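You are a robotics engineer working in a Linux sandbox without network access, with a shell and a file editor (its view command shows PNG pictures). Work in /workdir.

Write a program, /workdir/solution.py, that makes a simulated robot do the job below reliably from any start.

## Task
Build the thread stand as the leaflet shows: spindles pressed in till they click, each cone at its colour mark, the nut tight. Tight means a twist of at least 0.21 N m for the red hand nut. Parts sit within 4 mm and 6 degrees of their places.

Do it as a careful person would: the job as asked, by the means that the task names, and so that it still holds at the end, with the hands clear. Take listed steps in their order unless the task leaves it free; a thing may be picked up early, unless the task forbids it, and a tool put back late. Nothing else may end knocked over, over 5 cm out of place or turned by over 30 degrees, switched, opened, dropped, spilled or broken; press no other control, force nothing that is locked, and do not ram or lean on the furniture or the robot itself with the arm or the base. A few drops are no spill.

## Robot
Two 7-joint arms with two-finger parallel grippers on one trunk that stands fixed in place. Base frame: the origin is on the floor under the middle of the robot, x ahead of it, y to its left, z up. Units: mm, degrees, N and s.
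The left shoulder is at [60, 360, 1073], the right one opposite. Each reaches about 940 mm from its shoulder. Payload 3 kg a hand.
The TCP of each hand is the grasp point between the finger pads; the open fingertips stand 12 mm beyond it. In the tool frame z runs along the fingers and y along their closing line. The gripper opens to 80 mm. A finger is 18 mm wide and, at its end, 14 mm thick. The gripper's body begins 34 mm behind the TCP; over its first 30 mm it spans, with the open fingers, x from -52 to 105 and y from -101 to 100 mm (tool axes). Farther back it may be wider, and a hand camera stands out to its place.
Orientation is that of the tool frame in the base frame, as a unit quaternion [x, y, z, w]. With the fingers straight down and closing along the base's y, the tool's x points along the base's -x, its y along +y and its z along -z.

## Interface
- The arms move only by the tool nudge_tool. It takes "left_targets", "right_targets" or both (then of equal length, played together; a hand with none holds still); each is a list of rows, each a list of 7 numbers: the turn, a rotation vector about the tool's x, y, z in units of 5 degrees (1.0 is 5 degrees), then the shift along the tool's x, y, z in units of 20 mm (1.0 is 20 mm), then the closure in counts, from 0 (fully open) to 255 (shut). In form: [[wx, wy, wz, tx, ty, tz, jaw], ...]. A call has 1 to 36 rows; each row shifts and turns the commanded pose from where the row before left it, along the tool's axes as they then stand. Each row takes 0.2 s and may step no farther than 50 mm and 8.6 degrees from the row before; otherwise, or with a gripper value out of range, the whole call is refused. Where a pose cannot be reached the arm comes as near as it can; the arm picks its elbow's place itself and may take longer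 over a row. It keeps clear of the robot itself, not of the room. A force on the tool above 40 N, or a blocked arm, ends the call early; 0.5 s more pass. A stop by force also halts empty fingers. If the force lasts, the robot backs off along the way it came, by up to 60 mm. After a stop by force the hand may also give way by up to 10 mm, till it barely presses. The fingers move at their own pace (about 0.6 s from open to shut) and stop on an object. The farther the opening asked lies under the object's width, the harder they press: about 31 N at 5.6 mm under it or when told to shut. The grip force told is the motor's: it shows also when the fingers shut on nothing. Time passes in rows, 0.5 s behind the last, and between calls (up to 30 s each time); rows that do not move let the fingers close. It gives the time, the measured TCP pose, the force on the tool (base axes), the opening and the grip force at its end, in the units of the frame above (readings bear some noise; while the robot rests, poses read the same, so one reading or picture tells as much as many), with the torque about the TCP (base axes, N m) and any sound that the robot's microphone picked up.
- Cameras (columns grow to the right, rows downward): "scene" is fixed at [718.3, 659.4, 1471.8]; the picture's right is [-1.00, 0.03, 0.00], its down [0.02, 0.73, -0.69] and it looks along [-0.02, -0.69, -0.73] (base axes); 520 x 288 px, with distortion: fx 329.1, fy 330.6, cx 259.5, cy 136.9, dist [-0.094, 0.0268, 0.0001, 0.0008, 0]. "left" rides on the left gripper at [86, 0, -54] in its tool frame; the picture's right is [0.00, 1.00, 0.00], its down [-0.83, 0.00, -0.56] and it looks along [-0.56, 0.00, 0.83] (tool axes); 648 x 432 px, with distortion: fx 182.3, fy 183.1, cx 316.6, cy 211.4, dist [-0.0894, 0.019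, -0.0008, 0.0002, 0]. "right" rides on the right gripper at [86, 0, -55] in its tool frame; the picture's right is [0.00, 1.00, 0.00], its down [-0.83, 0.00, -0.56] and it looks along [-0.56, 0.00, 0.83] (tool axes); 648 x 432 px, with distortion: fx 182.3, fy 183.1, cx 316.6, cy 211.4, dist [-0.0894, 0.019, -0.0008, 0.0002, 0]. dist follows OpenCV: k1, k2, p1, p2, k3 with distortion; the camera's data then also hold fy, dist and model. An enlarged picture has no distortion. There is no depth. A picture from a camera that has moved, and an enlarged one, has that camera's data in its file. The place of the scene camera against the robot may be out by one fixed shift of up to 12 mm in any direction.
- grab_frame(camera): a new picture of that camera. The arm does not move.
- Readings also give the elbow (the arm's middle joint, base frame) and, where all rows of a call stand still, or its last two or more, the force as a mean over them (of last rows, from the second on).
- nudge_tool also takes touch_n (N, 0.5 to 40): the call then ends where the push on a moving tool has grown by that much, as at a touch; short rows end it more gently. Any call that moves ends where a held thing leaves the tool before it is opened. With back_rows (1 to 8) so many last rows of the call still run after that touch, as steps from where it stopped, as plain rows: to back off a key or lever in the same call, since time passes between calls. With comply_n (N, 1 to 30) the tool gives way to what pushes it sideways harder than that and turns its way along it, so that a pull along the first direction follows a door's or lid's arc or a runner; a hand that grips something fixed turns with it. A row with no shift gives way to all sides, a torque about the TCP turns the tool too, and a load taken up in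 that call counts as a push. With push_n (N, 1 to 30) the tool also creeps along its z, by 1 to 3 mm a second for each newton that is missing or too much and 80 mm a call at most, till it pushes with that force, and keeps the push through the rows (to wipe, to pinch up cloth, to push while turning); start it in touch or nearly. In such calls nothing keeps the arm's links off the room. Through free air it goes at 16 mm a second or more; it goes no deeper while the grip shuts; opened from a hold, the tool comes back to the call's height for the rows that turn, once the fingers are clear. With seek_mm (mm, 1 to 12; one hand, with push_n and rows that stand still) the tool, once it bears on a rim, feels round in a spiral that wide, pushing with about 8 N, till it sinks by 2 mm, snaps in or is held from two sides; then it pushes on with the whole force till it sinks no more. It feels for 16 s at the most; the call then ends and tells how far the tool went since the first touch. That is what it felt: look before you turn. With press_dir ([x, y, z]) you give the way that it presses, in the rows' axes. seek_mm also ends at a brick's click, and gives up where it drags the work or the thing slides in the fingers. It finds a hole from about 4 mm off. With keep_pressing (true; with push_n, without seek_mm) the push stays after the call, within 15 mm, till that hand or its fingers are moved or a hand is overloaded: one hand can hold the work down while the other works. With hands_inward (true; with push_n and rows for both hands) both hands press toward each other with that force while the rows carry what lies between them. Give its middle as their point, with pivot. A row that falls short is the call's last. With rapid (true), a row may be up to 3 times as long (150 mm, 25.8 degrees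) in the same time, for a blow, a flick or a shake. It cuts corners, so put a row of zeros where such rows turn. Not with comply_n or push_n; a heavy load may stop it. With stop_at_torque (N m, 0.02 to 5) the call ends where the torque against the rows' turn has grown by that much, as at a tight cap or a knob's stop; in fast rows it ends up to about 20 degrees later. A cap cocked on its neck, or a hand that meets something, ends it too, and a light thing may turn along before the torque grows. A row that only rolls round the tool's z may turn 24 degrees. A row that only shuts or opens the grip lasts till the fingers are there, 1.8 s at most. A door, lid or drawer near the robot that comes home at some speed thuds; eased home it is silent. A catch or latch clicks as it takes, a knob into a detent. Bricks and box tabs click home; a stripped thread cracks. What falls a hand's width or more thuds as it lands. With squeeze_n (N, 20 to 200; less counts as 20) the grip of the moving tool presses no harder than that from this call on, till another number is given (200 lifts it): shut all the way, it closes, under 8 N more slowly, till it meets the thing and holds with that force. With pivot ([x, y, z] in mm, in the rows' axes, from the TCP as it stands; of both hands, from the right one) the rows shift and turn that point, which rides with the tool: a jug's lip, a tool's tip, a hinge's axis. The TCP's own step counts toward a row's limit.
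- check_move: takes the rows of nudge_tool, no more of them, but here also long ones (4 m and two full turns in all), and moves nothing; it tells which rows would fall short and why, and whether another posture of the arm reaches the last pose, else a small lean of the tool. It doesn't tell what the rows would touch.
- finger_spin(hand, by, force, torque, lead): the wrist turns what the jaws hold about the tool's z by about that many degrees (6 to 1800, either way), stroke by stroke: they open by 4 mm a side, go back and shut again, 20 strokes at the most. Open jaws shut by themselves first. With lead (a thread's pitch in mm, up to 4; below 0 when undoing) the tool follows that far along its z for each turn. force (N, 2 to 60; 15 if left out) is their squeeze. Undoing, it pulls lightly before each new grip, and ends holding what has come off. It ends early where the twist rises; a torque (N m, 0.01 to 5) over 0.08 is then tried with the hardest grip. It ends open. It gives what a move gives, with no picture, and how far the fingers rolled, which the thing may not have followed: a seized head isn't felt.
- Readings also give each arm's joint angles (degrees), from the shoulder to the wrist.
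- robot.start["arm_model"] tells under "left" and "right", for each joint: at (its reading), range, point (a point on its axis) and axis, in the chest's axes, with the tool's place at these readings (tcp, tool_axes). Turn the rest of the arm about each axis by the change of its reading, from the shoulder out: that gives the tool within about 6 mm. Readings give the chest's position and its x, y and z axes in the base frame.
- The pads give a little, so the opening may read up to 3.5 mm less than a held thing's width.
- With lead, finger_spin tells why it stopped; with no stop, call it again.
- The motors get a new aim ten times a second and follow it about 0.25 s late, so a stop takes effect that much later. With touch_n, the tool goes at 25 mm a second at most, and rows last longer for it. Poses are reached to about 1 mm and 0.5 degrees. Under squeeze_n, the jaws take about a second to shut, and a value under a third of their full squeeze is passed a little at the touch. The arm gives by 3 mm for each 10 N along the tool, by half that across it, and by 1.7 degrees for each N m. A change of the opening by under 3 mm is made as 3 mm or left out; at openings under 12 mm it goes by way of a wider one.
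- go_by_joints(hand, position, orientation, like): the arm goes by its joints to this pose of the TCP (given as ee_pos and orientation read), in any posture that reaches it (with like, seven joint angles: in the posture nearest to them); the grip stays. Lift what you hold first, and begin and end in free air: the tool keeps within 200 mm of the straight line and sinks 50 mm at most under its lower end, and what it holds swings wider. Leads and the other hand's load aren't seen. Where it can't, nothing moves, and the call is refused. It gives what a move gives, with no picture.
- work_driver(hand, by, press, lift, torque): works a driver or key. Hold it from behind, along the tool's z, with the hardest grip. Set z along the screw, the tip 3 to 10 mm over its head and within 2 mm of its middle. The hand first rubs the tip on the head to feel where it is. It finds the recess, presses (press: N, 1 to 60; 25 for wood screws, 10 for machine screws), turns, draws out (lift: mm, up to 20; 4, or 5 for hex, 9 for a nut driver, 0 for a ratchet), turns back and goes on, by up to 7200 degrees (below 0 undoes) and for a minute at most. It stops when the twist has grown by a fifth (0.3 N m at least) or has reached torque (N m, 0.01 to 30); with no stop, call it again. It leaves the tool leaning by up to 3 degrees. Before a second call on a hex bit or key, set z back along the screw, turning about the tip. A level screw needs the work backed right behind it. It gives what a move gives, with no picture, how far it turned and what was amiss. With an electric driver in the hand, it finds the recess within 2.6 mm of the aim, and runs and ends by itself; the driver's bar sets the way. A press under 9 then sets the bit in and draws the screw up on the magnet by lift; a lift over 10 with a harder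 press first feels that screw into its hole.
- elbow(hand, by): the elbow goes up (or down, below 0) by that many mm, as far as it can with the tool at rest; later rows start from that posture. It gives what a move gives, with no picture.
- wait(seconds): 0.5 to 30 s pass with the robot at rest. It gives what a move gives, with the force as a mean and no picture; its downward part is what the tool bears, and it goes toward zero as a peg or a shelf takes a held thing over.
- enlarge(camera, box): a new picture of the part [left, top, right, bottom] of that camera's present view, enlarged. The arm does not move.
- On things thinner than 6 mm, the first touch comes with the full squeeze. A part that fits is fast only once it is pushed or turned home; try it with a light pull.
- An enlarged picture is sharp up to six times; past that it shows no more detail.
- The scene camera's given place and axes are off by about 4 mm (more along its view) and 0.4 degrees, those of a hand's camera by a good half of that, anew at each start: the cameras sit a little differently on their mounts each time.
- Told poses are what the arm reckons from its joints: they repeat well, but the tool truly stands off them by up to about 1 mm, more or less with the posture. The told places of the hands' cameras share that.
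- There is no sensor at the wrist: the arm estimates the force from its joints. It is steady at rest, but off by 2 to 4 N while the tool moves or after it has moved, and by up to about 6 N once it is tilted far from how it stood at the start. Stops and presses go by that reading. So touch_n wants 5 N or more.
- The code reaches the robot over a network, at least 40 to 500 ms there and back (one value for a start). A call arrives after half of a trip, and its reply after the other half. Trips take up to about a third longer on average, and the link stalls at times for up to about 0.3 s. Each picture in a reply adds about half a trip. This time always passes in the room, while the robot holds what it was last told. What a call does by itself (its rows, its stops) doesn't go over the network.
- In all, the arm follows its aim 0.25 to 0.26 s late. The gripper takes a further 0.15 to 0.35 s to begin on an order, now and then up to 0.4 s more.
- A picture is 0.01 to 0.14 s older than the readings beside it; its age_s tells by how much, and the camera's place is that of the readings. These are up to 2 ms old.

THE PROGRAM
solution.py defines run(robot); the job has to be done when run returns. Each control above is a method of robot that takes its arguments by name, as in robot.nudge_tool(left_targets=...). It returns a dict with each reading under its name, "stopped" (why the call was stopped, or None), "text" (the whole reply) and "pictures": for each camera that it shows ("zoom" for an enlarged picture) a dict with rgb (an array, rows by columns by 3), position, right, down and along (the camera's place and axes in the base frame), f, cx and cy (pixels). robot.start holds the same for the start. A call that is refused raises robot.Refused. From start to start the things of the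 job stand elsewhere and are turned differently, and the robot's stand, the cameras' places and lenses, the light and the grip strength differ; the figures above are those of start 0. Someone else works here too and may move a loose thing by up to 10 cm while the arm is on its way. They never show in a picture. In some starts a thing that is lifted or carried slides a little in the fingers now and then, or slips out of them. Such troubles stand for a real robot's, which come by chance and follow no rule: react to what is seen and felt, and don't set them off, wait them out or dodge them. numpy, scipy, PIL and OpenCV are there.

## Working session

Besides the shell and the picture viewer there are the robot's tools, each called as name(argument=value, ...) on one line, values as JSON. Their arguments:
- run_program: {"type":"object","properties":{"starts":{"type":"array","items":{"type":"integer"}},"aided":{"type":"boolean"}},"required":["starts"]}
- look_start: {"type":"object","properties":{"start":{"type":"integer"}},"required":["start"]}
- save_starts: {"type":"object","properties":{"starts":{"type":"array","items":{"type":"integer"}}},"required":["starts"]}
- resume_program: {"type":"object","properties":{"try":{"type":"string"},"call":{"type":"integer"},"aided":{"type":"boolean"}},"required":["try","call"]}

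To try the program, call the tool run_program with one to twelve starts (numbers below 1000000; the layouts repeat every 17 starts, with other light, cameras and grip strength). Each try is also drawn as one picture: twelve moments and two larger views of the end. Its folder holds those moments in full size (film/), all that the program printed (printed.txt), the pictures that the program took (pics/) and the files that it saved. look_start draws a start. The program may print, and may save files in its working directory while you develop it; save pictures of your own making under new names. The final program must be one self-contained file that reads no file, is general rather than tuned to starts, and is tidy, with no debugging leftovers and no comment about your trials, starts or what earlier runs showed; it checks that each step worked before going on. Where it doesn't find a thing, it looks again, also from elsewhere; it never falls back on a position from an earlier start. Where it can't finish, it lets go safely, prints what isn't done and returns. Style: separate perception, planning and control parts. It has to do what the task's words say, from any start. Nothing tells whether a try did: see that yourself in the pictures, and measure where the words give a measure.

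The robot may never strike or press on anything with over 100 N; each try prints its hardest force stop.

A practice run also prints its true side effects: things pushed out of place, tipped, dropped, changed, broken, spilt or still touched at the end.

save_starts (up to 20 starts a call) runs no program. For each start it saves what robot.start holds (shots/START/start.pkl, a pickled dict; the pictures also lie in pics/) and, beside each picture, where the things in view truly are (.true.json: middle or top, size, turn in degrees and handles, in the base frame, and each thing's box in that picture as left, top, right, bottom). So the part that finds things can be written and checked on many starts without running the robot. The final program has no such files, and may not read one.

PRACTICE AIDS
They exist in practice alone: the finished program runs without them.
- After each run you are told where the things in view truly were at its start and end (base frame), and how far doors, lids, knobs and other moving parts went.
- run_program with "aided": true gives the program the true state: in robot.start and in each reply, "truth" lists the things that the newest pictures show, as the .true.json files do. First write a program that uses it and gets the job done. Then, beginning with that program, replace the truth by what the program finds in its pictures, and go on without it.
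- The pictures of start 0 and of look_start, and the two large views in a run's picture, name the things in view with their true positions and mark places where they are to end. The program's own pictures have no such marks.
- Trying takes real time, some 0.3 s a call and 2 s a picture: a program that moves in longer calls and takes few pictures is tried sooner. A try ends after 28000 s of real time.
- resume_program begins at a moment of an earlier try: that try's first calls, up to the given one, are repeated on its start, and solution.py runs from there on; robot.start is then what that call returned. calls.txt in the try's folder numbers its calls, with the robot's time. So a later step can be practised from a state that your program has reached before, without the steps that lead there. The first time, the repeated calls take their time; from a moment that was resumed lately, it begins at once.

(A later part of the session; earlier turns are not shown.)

```bash
cd /workdir; cat src/e_job.py
```

```text
@dataclass
class Hold:
    """A part in the fingers, and the pose at which it was taken.

    Its foot is given in the tool frame; it is level at the hand's lean, and turned against its yaw.
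    """
    thing: Thing
    origin: np.ndarray
    foot: np.ndarray
    lean: float
    turn: float = 0.0

    @property
    def in_sight(self):
        return self.lean < 60 and self.thing.kind in HANDLING

    def pose(self, place, yaw):
        pose = np.r_[place, yaw, self.lean]
        return shifted(pose, -attitude(pose).apply(self.foot))

    def cargo(self):
        """Points over the part's two ends, also where it would be after a slide, in the tool frame."""
        kind = self.thing.kind
        points = turned(underside(kind), self.turn)
        points = np.vstack([points + height * UP for height in (-sag(kind), 0, HEIGHT[kind])])
        return self.foot + attitude((0, 0, 0, 0, self.lean)).inv().apply(points)


PARK = (700.0, 480.0, 1050.0, 20.0, 20.0)
LOOKOUTS = ((690.0, 230.0, 1010.0, 0.0, 25.0), (800.0, 330.0, 1020.0, 0.0, 35.0),
            (640.0, 50.0, 1020.0, -10.0, 15.0), (660.0, 400.0, 1020.0, 10.0, 10.0))
PROBES = (((0, 0), (0, 0)), ((0, 0), (1.3, 0), (-1.3, 0), (0, 1.3), (0, -1.3)),
          ((0, 0), (2.6, 0), (-2.6, 0), (1.3, 1.3), (-1.3, -1.3), (1.3, -1.3), (-1.3, 1.3)))
TRIES, REPEATS = 16, 3


class Builder:
    """Does the steps of the leaflet, checking each and trying again where one fails."""

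    def __init__(self, robot):
        self.robot, self.scene, self.underway = robot, Scene(), False
        self.arms = {side: Arm(robot, side) for side in ("left", "right")}
        self.linkages = {side: arm.linkage for side, arm in self.arms.items()}

    def insist(self, action, *arguments):
        """Does something that can simply be done again if it fails."""
        for _ in range(REPEATS - 1):
            try:
                return action(*arguments)
            except (Trouble, self.robot.Refused) as trouble:
                print(f"Trying again: {trouble}.")
        return action(*arguments)

    # -------------------------------------------------------------- getting about
    def unwind(self, arm):
        """Takes an empty hand high over the work and the arm into its usual posture."""
        top = np.r_[arm.pose[:2], 1100.0, arm.pose[3:]]
        if not arm.follow(top):
            arm.follow(np.r_[arm.pose[:4], 40.0], np.r_[top[:4], 40.0])
        arm.take_posture(arm.own((*LOOKOUTS[0][:2], top[2], *LOOKOUTS[0][3:])))

    def travel(self, arm, pose, extra=()):
        if arm.wound and not arm.hold:
            self.unwind(arm)
        cargo = arm.hold and arm.hold.cargo()
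        route = plan_route(self.scene, arm.linkage, arm.pose, pose, arm.gap, cargo, extra)
        arm.move(*route, pace=25.0 if arm.hold else 40.0, turn_pace=6.0 if arm.hold else 7.5)

    def park(self, arm):
        """Takes a hand aside, with its elbow up and out of the other arm's way."""
        if np.abs(arm.wanted - arm.own(PARK)).max() > 1:
            self.travel(arm, arm.own(PARK))
            if abs(arm.joints[2]) > 45:
                arm.take_posture(arm.own(PARK))

    def use(self, side):
        """The arm of this side, once the other is out of its way."""
        self.park(self.arms["right" if side == "left" else "left"])
        return self.arms[side]

    def nearer_arm(self, place):
        return self.use("left" if place[1] > 0 else "right")

    # -------------------------------------------------------------- looking
    def survey(self, arm, area=WORK_AREA):
        view = arm.wide()
        self.scene.notice(find_parts(view, area, self.scene.fitted), view, area)
        return view

    def look_from(self, arm, pose, area=WORK_AREA):
        pose[2] = safe_height(self.scene, arm.linkage, pose[None], 80.0)
        self.travel(arm, pose)
        arm.grip(80.0)
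        return self.survey(arm, area)

    def look_at(self, arm, place, height, reach=150.0):
        return self.look_from(arm, plan_look(arm.linkage, place, height), around(place, reach))

    def look_around(self):
        """Yields views of the table from one place after another."""
        for lookout, side in itertools.product(LOOKOUTS, self.arms):
            arm = self.use(side)
            yield self.look_from(arm, arm.own(lookout))

    def get_ready(self):
        """Turns the hands, calibrates their cameras and finds the base and the parts."""
        for arm in self.arms.values():
            arm.move(arm.own((640.0, 260.0, 1030.0, 90.0, 0.0)), arm.own(LOOKOUTS[0]), rest=2)
        for arm in self.arms.values():
            arm.camera.calibrate_on_fingers(80.0)
            arm.camera.wood = table_tone(arm.wide())
        views = [self.survey(arm) for arm in self.arms.values()]
        self.scene.leaflet = next(filter(None, map(find_leaflet, views)), None)
        self.locate_base(views)
        self.insist(self.locate_rack)
        self.insist(self.locate_parts)
        for side in self.arms:
            self.insist(self.calibrate, side)

    def locate_base(self, views):
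        """Finds the base. If it is covered now, it counts as being where it was seen last."""
        found = next(filter(None, map(find_base, itertools.chain(views, self.look_around()))), None)
        if found:
            self.scene.move_base(*found)
        elif not self.scene.base:
            raise Lost("the base is nowhere to be seen")

    def locate_rack(self):
        """Looks down on the spindles till their row shows the rack and the mast."""
        scene = self.scene
        for _ in itertools.chain([None], self.look_around()):
            if scene.parts("spindle"):
                middle = np.median([spindle.place for spindle in scene.parts("spindle")], axis=0)
                view = self.look_at(self.nearer_arm(middle), middle, 1030.0)
                found = find_rack(view, scene.parts("spindle"))
                if found:
                    return scene.set_rack(*found)
        raise Lost("the rack of spindles is nowhere to be seen")

    def locate_parts(self):
        """Looks from one place after another while any part is unaccounted for."""
        for _ in itertools.chain([None], self.look_around()):
            if self.scene.is_complete():
                return

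    def calibrate(self, side):
        """Sights the mast's socket from two heights, which gives the camera's tilt and the base's place."""
        arm, socket, sightings = self.use(side), self.scene.goal("mast", 0.0).guide, []
        for height in (TABLE + 260.0, TABLE + 90.0):
            self.travel(arm, overhead(socket.place, height, arm.linkage.azimuth(socket.place), 35.0))
            sightings.append((arm.sight(socket), arm.pose[2]))
        (far, top), (near, bottom) = sightings
        if far and near:
            arm.camera.calibrate_on_parallax(arm.rotation, top - bottom, far.place - near.place)
            self.scene.base.place = self.scene.base.place + near.place - socket.place

    def sight_placed(self, arm, part):
        """Looks whether a part stands where it should, with the camera straight over it."""
        if part.kind == "holder":
            return arm.sight(Thing("seated holder", part.place), least=0.55)
        return arm.sight(part, sinks=(0, -7) if part.kind == "nut" else ())

    def examine_standing(self, guess):
        """Looks closely at what may be a stray rod, and notes it if it is one."""
        scene, arm = self.scene, self.nearer_arm(guess.place)
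        pose = plan_look(arm.linkage, guess.place, guess.place[2] + HEIGHT[guess.kind] + 40)
        pose[2] = safe_height(scene, arm.linkage, pose[None], arm.gap, extra=[guess])
        self.travel(arm, pose, [guess])
        thing = arm.sight(guess, 14.0, (12, -12), turn=12.0, least=0.5)
        if thing and not any(apart(thing.place, other.place) < 9 for other in scene.loose + scene.fitted):
            scene.loose.append(thing)

    def examine_dropped(self, guess):
        """Looks closely at what may be a fallen or tumbled part, and notes it if it is one."""
        scene, arm = self.scene, self.nearer_arm(guess.place)
        view = self.look_at(arm, guess.place, TABLE + 135.0 + 0.3 * HEIGHT[guess.part])
        part, colour, area = guess.part, guess.colour, around(guess.place, 130)
        guess = scene.lacks(part, colour) and spot_dropped(view, part, colour, area,
                                                           scene.landmarks(part, colour))
        if not guess:
            return None
        guess.place[2] = scene.footing(guess)
        thing = arm.sight_dropped(scene.bed(guess))
        if thing:
            scene.fallen.append(scene.bed(thing))
        return thing

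    def search(self, kind, colour, first_views):
        """Looks over the table anew, and goes on while a part is missing, upright or on its side."""
        scene, mistaken = self.scene, []
        for number, view in enumerate(itertools.chain(first_views, self.look_around())):
            area, known = around(view.origin, 330), scene.landmarks(kind, colour) + mistaken
            if scene.lacks(kind, colour) and kind == "cone":
                scene.loose += find_misplaced(view, [scene.goal(kind, y, colour).thing for y in STATIONS])
            if scene.lacks(kind, colour) and kind in ROD_TOPS:
                guess = spot_standing(view, kind, area, known, scene.footing)
                if guess:
                    self.examine_standing(guess)
                    mistaken.append(guess)
            if scene.lacks(kind, colour) and kind in TAPERS:
                guess = spot_dropped(view, kind, colour, area, known)
                if guess and not self.examine_dropped(guess):
                    mistaken.append(guess)
            if number and not scene.lacks(kind, colour):
                return

    # -------------------------------------------------------------- taking
    def pick(self, arm, transfer):
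        """Goes over an upright part, looks whether it is still there and free, and takes it."""
        thing, grip, yaw = transfer.thing, transfer.grip, transfer.pick[3]
        scene, handling = self.scene, HANDLING[thing.kind]
        arm.grip(handling.opening)
        hover = transfer.pick.copy()
        hover[2] = thing.place[2] + HEIGHT[thing.kind] + FINGERTIP_DROP + 14
        hover[2] = safe_height(scene, arm.linkage, hover[None], arm.opening, without=thing)
        self.travel(arm, hover)
        if arm.wound:
            self.travel(arm, hover)
        self.survey(arm, around(thing.place, 170))
        seen = thing in scene.loose and (arm.sight(thing) or arm.sight(thing, sinks=(0, -12, -24)))
        if not seen:
            scene.doubt(thing)
            raise Trouble(f"the {thing.name} is no longer where it was")
        if handling.faces:
            yaw += wrap(seen.yaw - yaw, 90)
        thing.place, thing.yaw = seen.place, seen.yaw
        pose = grip.pose(thing.place, yaw)
        if not has_room(scene, arm.linkage, pose, thing):
            raise Trouble(f"there is no longer room for the hand at the {thing.name}")
        self.take(arm, thing, pose)
        scene.loose.remove(thing)

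    def descend(self, arm, pose, feel=0.0):
        """Goes down round a thing to a pose, or up to feel mm farther, till just off the table."""
        start = arm.wanted[2]
        arm.settle(np.r_[pose[:2], start, pose[3:]])
        if arm.lower(pose[2] + feel / 3, touch=8.0, pace=5.0) and feel:
            arm.lower(pose[2] - feel, pace=1.0)
        if arm.pose[2] > pose[2] + (4.5 if feel else 2.5):
            arm.rise(start - arm.pose[2])
            raise Trouble("the hand met something on its way down")
        if feel:
            arm.rise(0.8)

    def close(self, arm, hold, least, most):
        """Shuts the fingers on a part whose width lies between least and most."""
        opening = arm.opening
        arm.grip(0.0)
        if not least < arm.gap < most:
            arm.grip(opening)
            arm.rise(30.0)
            raise Trouble(f"the fingers did not close on the {hold.thing.name}")
        arm.hold, arm.clicked = hold, False

    def take(self, arm, thing, pose):
        """Grips an upright part. A rod that leans in the rack still has its foot in the hole."""
        self.descend(arm, pose)
        hole, width = self.scene.hole_of(thing), HANDLING[thing.kind].width
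        foot = hole.place if hole and apart(hole.place, thing.place) > 5 else thing.place
        slant = np.degrees((thing.place - foot) @ heading(pose[3]) / HEIGHT[thing.kind])
        hold = Hold(thing, pose, arm.in_tool(foot) * (1, 0, 1), arm.pose[4] + slant, thing.yaw - pose[3])
        self.close(arm, hold, width - 4.5, width + 4.5)

    def take_dropped(self, arm, transfer):
        """Grips a fallen or tumbled part, and notes the hold as it will be when the part is put down."""
        thing, pose, part = transfer.thing, transfer.pick, transfer.goal.thing
        arm.grip(transfer.opening)
        hover = shifted(pose, 20 * UP)
        hover[2] = safe_height(self.scene, arm.linkage, hover[None], arm.opening, doubt=0.0)
        self.travel(arm, hover)
        self.scene.fallen.remove(thing)
        radius, taper = TAPERS[thing.part]
        tumbled = thing.kind.startswith("tumbled")
        self.descend(arm, pose, 6.0 if radius < 10 else 3.0 * tumbled)
        if tumbled:
            level, middle = attitude(transfer.release).inv(), thing.point(z=HEIGHT[thing.kind] / 2)
            foot = arm.in_tool(middle) * (1, 0, 1) - level.apply(HEIGHT[thing.kind] / 2 * UP)
            hold = Hold(part, pose, foot, transfer.release[4])
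        elif part.kind == thing.kind:
            foot = arm.in_tool(transfer.grip.place(pose)) * (1, 0, 1)
            hold = Hold(part, pose, foot, arm.pose[4], part.yaw - transfer.release[3])
        else:
            foot = thing.point(-HEIGHT[thing.part] / 2, 0.0, radius)
            hold = Hold(part, pose, arm.in_tool(foot) * (1, 0, 1), arm.pose[4] + 90 + taper)
        self.close(arm, hold, 1.1 * radius, arm.opening - 7)

    # -------------------------------------------------------------- putting
    def check_hold(self, arm, to_foot):
        """Measures anew where the part sits in the fingers."""
        hold = arm.hold
        kind, upright = hold.thing.kind, attitude((0, 0, 0, 0, hold.lean))
        expected = Thing(kind, upright.apply(hold.foot), hold.turn)
        sinks = (0, 12, 24, 36) if HEIGHT[kind] > 50 else (3,)
        foot = (arm.sight_held(expected, hold.lean, 8.0, sinks) or expected).place
        if (to_foot or apart(foot, expected.place) > 3) and f"{kind} foot" in OUTLINES:
            end = arm.sight_held(Thing(f"{kind} foot", foot), hold.lean, 6.0)
            if end:
                hold.lean -= np.degrees((end.place[0] - foot[0]) / HEIGHT[kind])
                foot = end.place
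        hold.foot = upright.inv().apply(foot)

    def aim(self, arm, transfer, closely):
        """Brings the part beside its goal, and measures both the goal and the hold from there."""
        goal, hold, yaw = transfer.goal, arm.hold, transfer.release[3]
        kind, place = goal.thing.kind, goal.thing.place
        aside = (-28, 28 * np.sign(heading(yaw)[1])) if kind == "bar" else (-SHAPES[kind][0][4] - 22, 0)
        aside = turned((*aside, 0), yaw) * bool(goal.guide and hold.in_sight)
        pose = hold.pose(np.r_[place[:2], goal.mouth + 12 + sag(kind)] + aside, yaw)
        pose[2] = safe_height(self.scene, arm.linkage, pose[None], arm.gap, hold.cargo(), 0.0)
        self.travel(arm, pose)
        if hold.in_sight:
            self.check_hold(arm, closely or kind == "mast")
            seen = arm.sight(goal.guide, 9.0) if goal.guide else goal.thing
            if not seen:
                raise Trouble(f"the place for the {kind} is not where it was")
            place[:2] = seen.place[:2]

    def put(self, arm, transfer):
        """Carries the held part to its goal and lowers it, feeling round where it does not go in."""
        goal, hold, yaw = transfer.goal, arm.hold, transfer.release[3]
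        part = goal.thing
        lowest = transfer.release[2] - transfer.grip.above
        enough = goal.mouth - 2.5 if part.kind == "nut" else lowest + 3

        def pose(height, offset=(0.0, 0.0)):
            return hold.pose(np.r_[part.place[:2] + turned((*offset, 0), yaw)[:2], height], yaw)

        arm.rise(45.0 if hold.thing.place[2] > TABLE + 1 else 10.0, pace=6.0)
        for round_, offsets in enumerate(PROBES):
            self.aim(arm, transfer, round_ > 0)
            arm.move(pose(max(goal.mouth + 12, arm.locate(hold.foot)[2])), rest=0)
            for offset in offsets:
                arm.settle(pose(max(goal.mouth, lowest) + (5 if goal.guide else 20), offset), hold.foot)
                arm.lower(pose(lowest - 3 * (lowest < part.place[2] + 0.5))[2])
                if not goal.guide or arm.locate(hold.foot)[2] < enough:
                    return
                arm.rise(goal.mouth + 5 - arm.locate(hold.foot)[2])
        raise Trouble(f"the {part.kind} does not go in")

    def let_go(self, arm, part, clear=TABLE):
        """Opens the fingers, rises over the height clear, and brings the camera over the part."""
        arm.hold = None
        arm.grip(HANDLING[part.part].opening + 10 * (part.kind != part.part))
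        height = max(clear, part.place[2] + HEIGHT[part.kind], arm.pose[2] - 20) + FINGERTIP_DROP + 14
        usual = 15 < arm.wanted[4] < 60
        stops = np.array([arm.wanted, overhead(part.place, height, *arm.wanted[3:]) if usual else arm.wanted])
        stops[:, 2] = height
        stops[:, 2] = safe_height(self.scene, arm.linkage, stops, arm.opening, extra=[part])
        arm.move(*stops, pace=14.0)
        if not usual:
            self.travel(arm, plan_look(arm.linkage, part.place, stops[0, 2] + 20), [part])

    def press_home(self, arm):
        """Pushes the held spindle down, a little harder each time. Returns whether it clicked."""
        start, pose = arm.pose, arm.wanted
        while not arm.clicked and arm.force[2] < 32 and pose[2] > start[2] - 40:
            pose = shifted(pose, np.r_[0.6 * (start - arm.pose)[:2], -3.0])
            arm.follow(pose, pace=1.5)
        arm.follow(np.r_[start[:2], arm.pose[2], arm.wanted[3:]], pace=4.0)
        return arm.clicked

    def tighten(self, arm):
        """Turns the held nut down stroke by stroke, till the pads slip on it with twist to spare.

        The twist of slipping pads swings with the nut's twelve flats, so the strokes end at three angles.
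        """
        hold, axis = arm.hold, self.scene.goal("nut", 0.0).thing.place
        yaws = arm.pose[3] + np.arange(-100, 101, 5.0)
        first, last = stroke_range(arm.linkage, np.array([hold.pose(axis + 8 * UP, yaw) for yaw in yaws]))
        height, turns, twists = arm.locate(hold.foot)[2] - axis[2], 0.0, []
        arm.hold = None
        while turns < THREAD_TURNS + 3.5 and len(twists) < 80:
            end = yaws[first] + 10 * (len(twists) % 3)
            stroke = np.linspace(arm.wanted[3], end, int(abs(arm.wanted[3] - end) / 8) + 2)
            place = axis + (height - 2.5 * (turns < 1.4)) * UP
            arm.play(np.array([hold.pose(place, yaw) for yaw in stroke]), rest=1)
            loaded, turns = arm.twist, turns + (stroke[0] - arm.pose[3]) / 360
            arm.grip(HANDLING["nut"].opening)
            twists.append(loaded - arm.twist)
            if turns > THREAD_TURNS + 0.6 and sorted(twists[-6:])[-2] > 1.3 * TIGHT:
                break
            height = 3.5 if turns < 1.4 else 1.0
            arm.move(hold.pose(axis + height * UP, yaws[last]), turn_pace=8.4, rest=0)
            arm.grip(0.0)
        return max(twists[-9:]) >= TIGHT

    def straighten(self, arm, grip, nut):
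        """Turns mast and bar back within the play of the socket, which tightening has taken up.

        It stops a little short of straight, so as not to load the nut in the way that undoes it.
        """
        axis, bar = self.scene.goal("nut", 0.0).thing.place, self.scene.goal("bar", 0.0).thing
        for _ in range(3):
            bar.place[:2] = nut.place[:2]
            seen = arm.sight(bar, 4.0, behind=[nut], turn=9.0)
            skew = wrap(seen.yaw - bar.yaw, 180) if seen else 0.0
            if abs(skew) < 3.2 and apart(nut.place, axis) < 2.5:
                return
            nut.place[2] = axis[2]
            pose = grip.pose(nut.place, arm.linkage.azimuth(axis))
            self.take(arm, nut, pose)
            hold, arm.hold, nut.place = arm.hold, None, axis.copy()
            arm.follow(hold.pose(axis, pose[3] - np.clip(skew + 1.5, -4, 4)), pace=1.0, turn_pace=1.0, rest=3)
            self.let_go(arm, nut)
            nut = self.sight_placed(arm, nut) or nut

    def finish(self, arm, transfer, final):
        """Makes the part fast where that is called for, lets it go and checks that it is in its place."""
        part, fast = transfer.goal.thing, True
        if final and part.kind == "spindle":
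            fast, part.place[2] = self.press_home(arm), TABLE + SPINDLE_HOME
        if final and part.kind == "nut":
            fast = self.tighten(arm)
        self.let_go(arm, part, transfer.goal.mouth)
        seen = self.sight_placed(arm, part)
        if not seen:
            raise Trouble(f"the {part.name} is not where it was put")
        if not fast or seen.place[2] > part.place[2] + 4:
            raise Trouble(f"the {part.name} is not fast yet")
        if final and part.kind == "nut":
            self.straighten(arm, transfer.grip, seen)
        (self.scene.fitted if final else self.scene.loose).append(part)

    # -------------------------------------------------------------- the steps
    def rescue(self, thing):
        """Stands a fallen part up, or lays it where that can be done. Returns whether a hand could."""
        scene = self.scene
        scene.fallen.remove(thing)
        thing = self.examine_dropped(thing)
        if not thing:
            raise Trouble("the fallen part is no longer where it was")
        transfer = plan_rescue(scene, self.linkages, thing)
        if not transfer:
            return False
        arm, part = self.use(transfer.grip.side), transfer.goal.thing
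        part.colour = thing.colour
        self.take_dropped(arm, transfer)
        self.put(arm, transfer)
        if part.kind == thing.kind:
            self.let_go(arm, part)
            self.examine_dropped(part)
        else:
            self.finish(arm, transfer, False)
        return True

    def attempt(self, goal):
        """Moves one part, to its goal or on the way there."""
        scene, kind, colour = self.scene, goal.thing.kind, goal.thing.colour
        if any(self.rescue(thing) for thing in scene.dropped(kind, colour)):
            return
        things = scene.parts(kind, colour)
        there = [thing for thing in things if apart(thing.place, goal.thing.place) < 10]
        strays = [thing for thing in things if kind in ROD_TOPS and not scene.hole_of(thing)]
        transfer = (plan_next(scene, self.linkages, there or strays, goal)
                    or plan_next(scene, self.linkages, things, goal))
        for thing in things + scene.dropped(kind, colour):
            transfer = transfer or plan_clearing(scene, self.linkages, thing, goal)
        if not transfer:
            for thing in things if kind in TILTS else ():
                scene.doubt(thing)
            raise Trouble(f"no {goal.thing.name} is to be had")
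        arm = self.use(transfer.grip.side)
        transfer.goal.thing.colour = transfer.thing.colour
        self.pick(arm, transfer)
        self.underway = transfer.goal is goal
        if not (there and self.underway):
            self.put(arm, transfer)
        self.finish(arm, transfer, self.underway)

    def put_back(self, arm):
        """Sets a squat part on the free table, where it comes to lie flat, and any other where it was.

        A hand that could reach no farther first goes back the way it came.
        """
        hold = arm.hold
        if len(arm.way_back):
            arm.move(*arm.way_back)
        if np.abs(np.delete(arm.pose - hold.origin, 2)).max() > 3:
            spare = hold.thing.kind in TILTS and plan_set_down(self.scene, arm.linkage, hold)
            if spare:
                hold.thing.place, hold.origin = spare
            pose = hold.origin.copy()
            pose[2] = safe_height(self.scene, arm.linkage, pose[None], arm.gap, hold.cargo(), 0.0)
            self.travel(arm, pose)
        arm.lower(hold.origin[2] - 2)
        self.let_go(arm, hold.thing)
        if hold.in_sight:
            self.scene.loose.append(hold.thing)

    def free_hand(self, arm):
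        """Takes back what the hand still holds, and opens it."""
        if arm.hold and arm.gap > 4:
            self.put_back(arm)
        arm.hold = None
        arm.grip(min(max(arm.opening, arm.gap + 14), 80.0))

    def recover(self, goal):
        """Frees the hands after a mishap, and finds out where the part and the base are now."""
        scene, part, views = self.scene, goal.thing, []
        for arm in [arm for arm in self.arms.values() if arm.hold or arm.opening == 0]:
            self.free_hand(arm)
            views.append(self.look_at(arm, arm.pose[:3], max(arm.pose[2], 1010.0), 300.0))
        if self.underway:
            arm = self.nearer_arm(part.place)
            views.append(self.look_at(arm, scene.base.place, 1030.0))
            self.locate_base(views[-1:])
            top = max(goal.mouth, part.place[2] + HEIGHT[part.kind], TABLE + 150)
            self.travel(arm, plan_look(arm.linkage, part.place, top + 35))
            if self.sight_placed(arm, part):
                (scene.loose if part.kind in ("spindle", "nut") else scene.fitted).append(part)
            self.underway = False
        self.search(part.kind, part.colour, views)

    def fit(self, kind, station=0.0, colour=""):
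        """Fits one part. It gives up once the same trouble keeps coming back."""
        scene, count, troubles, troubled = self.scene, len(self.scene.fitted), [], False
        for _ in range(TRIES):
            try:
                if troubled:
                    self.recover(scene.goal(kind, station, colour))
                troubled = False
                if len(scene.fitted) == count:
                    self.attempt(scene.goal(kind, station, colour))
            except (Trouble, self.robot.Refused) as trouble:
                troubled, troubles = True, [*troubles, str(trouble)]
                if troubles.count(str(trouble)) > REPEATS:
                    raise Lost(trouble) from None
                print(f"Trying again: {trouble}.")
            if len(scene.fitted) > count and not troubled:
                self.underway = False
                return
        raise Lost(f"the {scene.goal(kind, station, colour).thing.name} could not be fitted")

    def steps(self):
        """The kind, station and colour of each part, in the leaflet's order."""
        cones = sorted(self.scene.marks.items(), key=lambda mark: mark[1])
        return [*((kind, station) for kind in ("spindle", "plate", "holder") for station in STATIONS),
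                *(("cone", station, colour) for colour, station in cones),
                ("mast",), ("bar",), ("nut",)]

    def withdraw(self):
        """Sets down whatever is still held, and takes the hands clear of the work."""
        for arm in sorted(self.arms.values(), key=lambda arm: arm.opening):
            try:
                if arm.hold or arm.opening == 0:
                    self.insist(self.free_hand, arm)
                self.insist(self.park, arm)
            except (Trouble, self.robot.Refused) as trouble:
                print(f"The {arm.side} hand could not be taken clear: {trouble}.")


def run(robot):
    """Builds the stand, takes the hands clear and tells what, if anything, is left undone."""
    builder = Builder(robot)
    try:
        builder.get_ready()
        for step in builder.steps():
            builder.fit(*step)
    except Exception as reason:
        print(f"Giving up: {reason}.")
    builder.withdraw()
    missing = builder.scene.still_to_fit()
    print(f"Not fitted: {', '.join(missing)}." if missing else "The thread stand is built.")
```

```bash
cd /workdir; cat src/a_head.py; cat src/d_arm.py
```

```text
"""Builds the thread stand: spindles, plates, holders, cones, mast, guide bar and hand nut.

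The hands lean outward, camera on the far side, which gives them the reach for the stand.
A hand's pose is the array (x, y, z, yaw, lean); a thing's place is the middle of its foot.
"""
import copy
import itertools
import re
from dataclasses import dataclass

import cv2
import numpy as np
from scipy.spatial.transform import Rotation

# ------------------------------------------------------------------ the kit (mm)
TABLE = 740.0
WORK_AREA = (510.0, 1010.0, -560.0, 520.0)
SPARE_AREA = (570.0, 880.0, -400.0, 401.0)
BASE_TOP, BOSS_TOP, SOCKET_TOP = 16.0, 32.0, 44.0
ROW_X, MARK_X = 8.0, -41.0
STATIONS = (124.0, 52.0, -52.0, -124.0)
COLOURS = ("red", "white", "blue", "yellow")
RACK_FLOOR, RACK_PITCH = 5.0, 45.0
SPINDLE_LOOSE, SPINDLE_HOME, MAST_HOME = 23.0, 16.0, 16.0
MAST_SHOULDER, MAST_TENON, BAR_SEAT = 189.0, 200.0, 190.0
THREAD_TURNS, TIGHT = 6.0, 0.21
HEIGHT = {"plate": 10.0, "holder": 34.0, "cone": 108.0, "nut": 16.0, "bar": 12.0,
          "spindle": 100.0, "mast": 213.0, "rack": 25.0,
          "fallen spindle": 10.0, "fallen holder": 32.0, "fallen cone": 54.0, "fallen mast": 16.0,
          "tumbled plate": 56.0, "tumbled holder": 44.0, "tumbled nut": 34.0}
COUNT = {"spindle": 4, "plate": 4, "holder": 4, "cone": 4, "mast": 1, "bar": 1, "nut": 1}

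# Things are stacks of upright rounded prisms: x, y, half length, half width, radius, top.
SHAPES = {
    "plate": [(0, 0, 0, 0, 28, 10)],
    "holder": [(0, 0, 0, 0, 15, 34)],
    "cone": [(0, 0, 0, 0, 27, 35), (0, 0, 0, 0, 24, 70), (0, 0, 0, 0, 20.5, 98),
             (0, 0, 0, 0, 10, 108)],
    "nut": [(0, 0, 0, 0, 15, 16)],
    "bar": [(0, 0, 11, 140, 0, 13)],
    "spindle": [(0, 0, 0, 0, 5, 100)],
    "mast": [(0, 0, 8, 8, 0, MAST_SHOULDER), (0, 0, 5.5, 5.5, 0, MAST_TENON), (0, 0, 0, 0, 4, 213)],
    "rack": [(0, 0, 31, 115, 0, HEIGHT["rack"])],
    "base": [(0, 0, 55, 160, 0, BASE_TOP), (ROW_X, 0, 13.5, 13.5, 0, SOCKET_TOP),
             *((ROW_X, y, 0, 0, 12, BOSS_TOP) for y in STATIONS)],
    "leaflet": [(150 + low / 4, 0, 150 - low / 4, 220, 0, high)
                for low, high in itertools.pairwise((0, 20, 50, 90, 140, 200, 280, 400))],
    "fallen spindle": [(0, 0, 50, 5, 0, 10)],
    "fallen holder": [(0, 0, 17, 16, 0, 32)],
    "fallen cone": [(-36, 0, 18, 27, 0, 53), (0, 0, 18, 23.5, 0, 47), (36, 0, 18, 20, 0, 40)],
    "fallen mast": [(0, 0, 107, 8, 0, 16)],
    "tumbled plate": [(0, 0, 0, 0, 28, 56)],
    "tumbled holder": [(0, 0, 0, 0, 20, 44)],
    "tumbled nut": [(0, 0, 0, 0, 16, 34)],
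    "mark": [(0, 0, 6.5, 16, 0, 1)],
}

# Parts that may be dropped: the radius at the foot, and the degrees by which the side tapers.
# A fallen part lies on its side; its yaw and slope lead from its foot to its top.
# A tumbled part is a squat one at any tilt, taken for a ball; it rises along its yaw.
# The place of either is under its middle.
TAPERS = {"spindle": (5.0, 0.0), "holder": (16.5, 5.2), "cone": (27.8, 5.1), "mast": (8.0, 0.0),
          "plate": (27.7, 0.0), "nut": (14.8, 0.0)}
TILTS = {"plate": (0, 20, 35, 50, 65, 78, 90), "nut": (0, 30, 55, 90), "holder": (0, 30, 150, 180)}

# ------------------------------------------------------------------ the hand (tool frame, mm)
CAMERA_PLACE = np.array([85.5, 0.0, -54.3])
CAMERA_AXES = np.array([[0.0, 1.0, 0.0], [-0.8269, 0.0, -0.5624], [-0.5624, 0.0, 0.8269]])
FINGERTIP_DROP, LOWEST_TCP, WRIST_TO_TCP = 14.7, 16.0, 300.0
WIDE_TURN = 100.0
UP = np.array([0.0, 0.0, 1.0])


@dataclass(eq=False)
class Thing:
    """Something on the table, as it was seen or as it is to stand."""
    kind: str
    place: np.ndarray
    yaw: float = 0.0
    colour: str = ""
    slope: float = 0.0
    tilt: float = 0.0

    @property
    def name(self):
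        return f"{self.colour} {self.kind}".strip()

    @property
    def part(self):
        return self.kind.split()[-1]

    def point(self, x=0.0, y=0.0, z=0.0):
        return self.place + turned((x, y, z + self.slope * x), self.yaw)


def radius_at(kind, height):
    radius, taper = TAPERS[kind]
    return radius - height * np.sin(np.radians(taper))


def heading(yaw):
    return np.array([np.cos(np.radians(yaw)), np.sin(np.radians(yaw)), 0.0])


def turned(points, yaw):
    return Rotation.from_euler("z", yaw, degrees=True).apply(points)


def bearing(vector):
    return np.degrees(np.arctan2(vector[..., 1], vector[..., 0]))


def wrap(angle, period=360.0):
    return (angle + period / 2) % period - period / 2


def apart(a, b):
    return float(np.hypot(a[0] - b[0], a[1] - b[1]))


def around(place, reach):
    return (max(place[0] - reach, WORK_AREA[0]), min(place[0] + reach, WORK_AREA[1]),
            max(place[1] - reach, WORK_AREA[2]), min(place[1] + reach, WORK_AREA[3]))


def within(place, area):
    return area[0] < place[0] < area[1] and area[2] < place[1] < area[3]


def attitude(poses):
    yaw, lean = np.asarray(poses)[..., 3], np.asarray(poses)[..., 4]
    return Rotation.from_euler("ZYX", np.stack([yaw, -lean, 180 + 0 * yaw], -1), degrees=True)


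def shifted(pose, shift):
    return pose + np.r_[shift, 0.0, 0.0]


def prisms(things, swell=0.0):
    """Rows of x, y, yaw, half length, half width, radius and top, in the base frame."""
    return np.array([(*thing.point(x, y)[:2], thing.yaw, length, width, radius + swell,
                      thing.place[2] + top)
                     for thing in things
                     for x, y, length, width, radius, top in SHAPES[thing.kind]]).reshape(-1, 7)


def underside(kind):
    """Points over the underside of a thing, from the middle of its foot."""
    def span(middle, half):
        return middle + np.linspace(-half, half, int(half / 7) + 2)

    return np.array([(along, across, 0.0) for x, y, length, width, radius, _ in SHAPES[kind]
                     for along in span(x, length + radius) for across in span(y, width + radius)])


def floor(points, solids):
    """The height of what lies under each point: the top of a prism, or else the table."""
    return np.max([np.where(side_distance(points, prism) < 1e-9, prism[6], TABLE) for prism in solids], 0)


def side_distance(points, prism):
    x, y, yaw, length, width, radius, _ = prism
    offset = points[..., :2] - (x, y)
    along, across = (np.abs(offset @ heading(yaw + turn)[:2]) for turn in (0, 90))
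    return np.hypot(np.maximum(along - length, 0), np.maximum(across - width, 0)) - radius


# ================================================================== control
class Trouble(Exception):
    """A step did not work; another try may."""


class Lost(Exception):
    """The job cannot go on."""


class Arm:
    """Moves one hand. It keeps the pose wanted last, the pose commanded and the pose measured."""

    def __init__(self, robot, side):
        self.robot, self.side, self.outward = robot, side, 1 if side == "left" else -1
        self.opening, self.hold, self.clicked, self.cramped, self.way_back = 80.0, None, False, False, ()
        self.read(robot.start, 180.0 * self.outward)
        self.command(self.pose)
        self.linkage = Linkage(robot.start, side, self.pose)
        self.camera = Camera(robot, side)

    def read(self, reply, near_yaw):
        """Takes in the readings of a reply."""
        self.rotation = Rotation.from_quat(reply[f"{self.side}_orientation"])
        x, y, z = self.rotation.as_matrix().T
        self.pose = np.r_[reply[f"{self.side}_ee_pos"], near_yaw + wrap(bearing(y) + 90 - near_yaw),
                          np.degrees(np.arctan2(x[2], -z[2]))]
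        self.force = np.array(reply[f"{self.side}_wrist_force"])
        self.twist = reply[f"{self.side}_torque"][2]
        self.gap, self.joints = reply[f"{self.side}_finger_gap"], reply[f"{self.side}_joint angles"]
        self.clicked |= bool(re.search("heard:.*(snap|click)", reply["text"]))

    @property
    def wound(self):
        """Whether the elbow has drifted or the wrist has flipped, so that the plans no longer hold."""
        return self.cramped or abs(self.joints[2]) > 70 or abs(self.joints[4]) > 100

    def own(self, pose):
        """A pose of the left hand, mirrored if this is the right one."""
        return np.array(pose) * (1, self.outward, 1, self.outward, 1)

    def command(self, pose):
        self.wanted, self.commanded = pose, (pose[:3], attitude(pose))

    def rows(self, path):
        """A path as rows for nudge_tool."""
        rows, (place, rotation) = [], self.commanded
        for pose, turned_to in zip(path, attitude(path)):
            step = np.r_[(rotation.inv() * turned_to).as_rotvec(degrees=True) / 5,
                         rotation.inv().apply(pose[:3] - place) / 20]
            rows.append([*step.round(6).tolist(), 255 * (1 - self.opening / 80)])
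            place, rotation = pose[:3], turned_to
        return {f"{self.side}_targets": rows}

    def follow(self, *stops, pace=35.0, turn_pace=7.0, rest=1, **guards):
        """Goes through the stops, pace mm a row. Returns whether it got through unstopped."""
        return self.play(waypoints(self.wanted, stops, pace, turn_pace), rest, **guards)

    def play(self, path, rest=1, **guards):
        """Sends a path, and minds stops and slips. Returns whether the hand got through."""
        path = np.vstack([path, *[path[-1]] * rest])
        for part in np.array_split(path, (len(path) + 35) // 36):
            reply = self.robot.nudge_tool(**self.rows(part), **guards)
            self.read(reply, part[len(part) // 2, 3])
            short, passed = "out of reach" in reply["text"], np.linalg.norm(path - self.pose, axis=1).argmin()
            stopped, self.cramped = reply["stopped"] or short, self.cramped or short
            self.way_back = path[max(passed - 2, 0)::-1] if short else ()
            if "row's line" in reply["text"]:
                self.command(nearest(np.vstack([self.wanted, part]), self.pose))
            else:
                self.command(self.pose if stopped else part[-1])
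            if "left the tool" in reply["text"]:
                self.grip(self.opening)
            if self.hold and self.gap < 4:
                raise Trouble(f"the {self.hold.thing.name} slipped out of the fingers")
            if stopped:
                return False
        return True

    def move(self, *stops, **options):
        """Goes through free air; a steady miss of the end is made good in the moves that follow."""
        if not self.follow(*stops, **options):
            raise Trouble("the hand was stopped on its way")
        miss = self.pose - self.wanted
        if np.any(np.abs(miss) > (15, 15, 15, 5, 5)):
            self.command(self.pose)
            raise Trouble("the hand fell short of its place")
        trust = np.where(np.abs(miss) > (1.2, 1.2, 1.2, 0.7, 0.7), 0.8, 0.35)
        self.commanded = (self.wanted + trust * miss)[:3], Rotation.from_rotvec(
            trust[3:].max() * (self.rotation * self.commanded[1].inv()).as_rotvec()) * self.commanded[1]

    def take_posture(self, pose):
        """Goes to a pose by the joints, in the posture that the plans count on."""
        angles = self.linkage.solve(pose[None])[1][0]
        self.read(self.robot.go_by_joints(hand=self.side, position=pose[:3].tolist(), like=angles.tolist(),
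                                          orientation=attitude(pose).as_quat().tolist()), pose[3])
        self.cramped = False
        self.command(pose)

    def settle(self, pose, point=np.zeros(3), slack=0.7):
        """Goes to a pose until a point of the tool frame is over where that pose puts it."""
        place = pose[:3] + attitude(pose).apply(point)
        for _ in range(3):
            self.move(pose, pace=10.0)
            if apart(self.locate(point), place) < slack + 0.004 * np.linalg.norm(point):
                break

    def lower(self, height, touch=6.0, pace=2.5):
        """Goes straight down to a TCP height. Returns False where it meets something before."""
        bottom, before = np.r_[self.wanted[:2], height, self.wanted[3:]], np.inf
        while not self.follow(bottom, pace=pace, touch_n=touch):
            if before - self.pose[2] < 1.5 or self.pose[2] < height + 1:
                return False
            before = self.pose[2]
        return True

    def rise(self, by, pace=10.0):
        self.move(np.r_[self.wanted[:2], self.pose[2] + by, self.wanted[3:]], pace=pace)

    def grip(self, opening):
        self.opening = opening
        row = [0.0] * 6 + [255 * (1 - opening / 80)]
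        self.read(self.robot.nudge_tool(**{f"{self.side}_targets": [row]}), self.pose[3])

    def locate(self, point):
        return self.pose[:3] + self.rotation.apply(point)

    def in_tool(self, points):
        return self.rotation.inv().apply(points - self.pose[:3])

    def wide(self):
        return self.camera.wide(self.pose[:3])

    def sight(self, thing, reach=6.0, sinks=(), **options):
        """The thing as a close-up shows it near where it is expected, or None."""
        view = self.camera.close_up(self.in_tool(extent(thing, sinks)), self.pose[:3])
        return recognise(view, thing, reach, sinks, **options)

    def sight_dropped(self, guess):
        reach = max(HEIGHT[guess.part], HEIGHT[guess.kind]) / 2 + 12
        points = guess.place + turned([(x, y, 0) for x in (-reach, reach) for y in (-32, 32)], guess.yaw)
        return recognise_dropped(self.camera.close_up(self.in_tool(points), self.pose[:3]), guess)

    def sight_held(self, thing, lean, reach, sinks=()):
        """The like for a held thing, in the frame of a hand at the origin with that lean."""
        tool = attitude((0, 0, 0, 0, lean))
        points = tool.inv().apply(extent(thing, sinks))
        return recognise(self.camera.close_up(points, np.zeros(3), tool.as_matrix()), thing, reach, sinks)
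```

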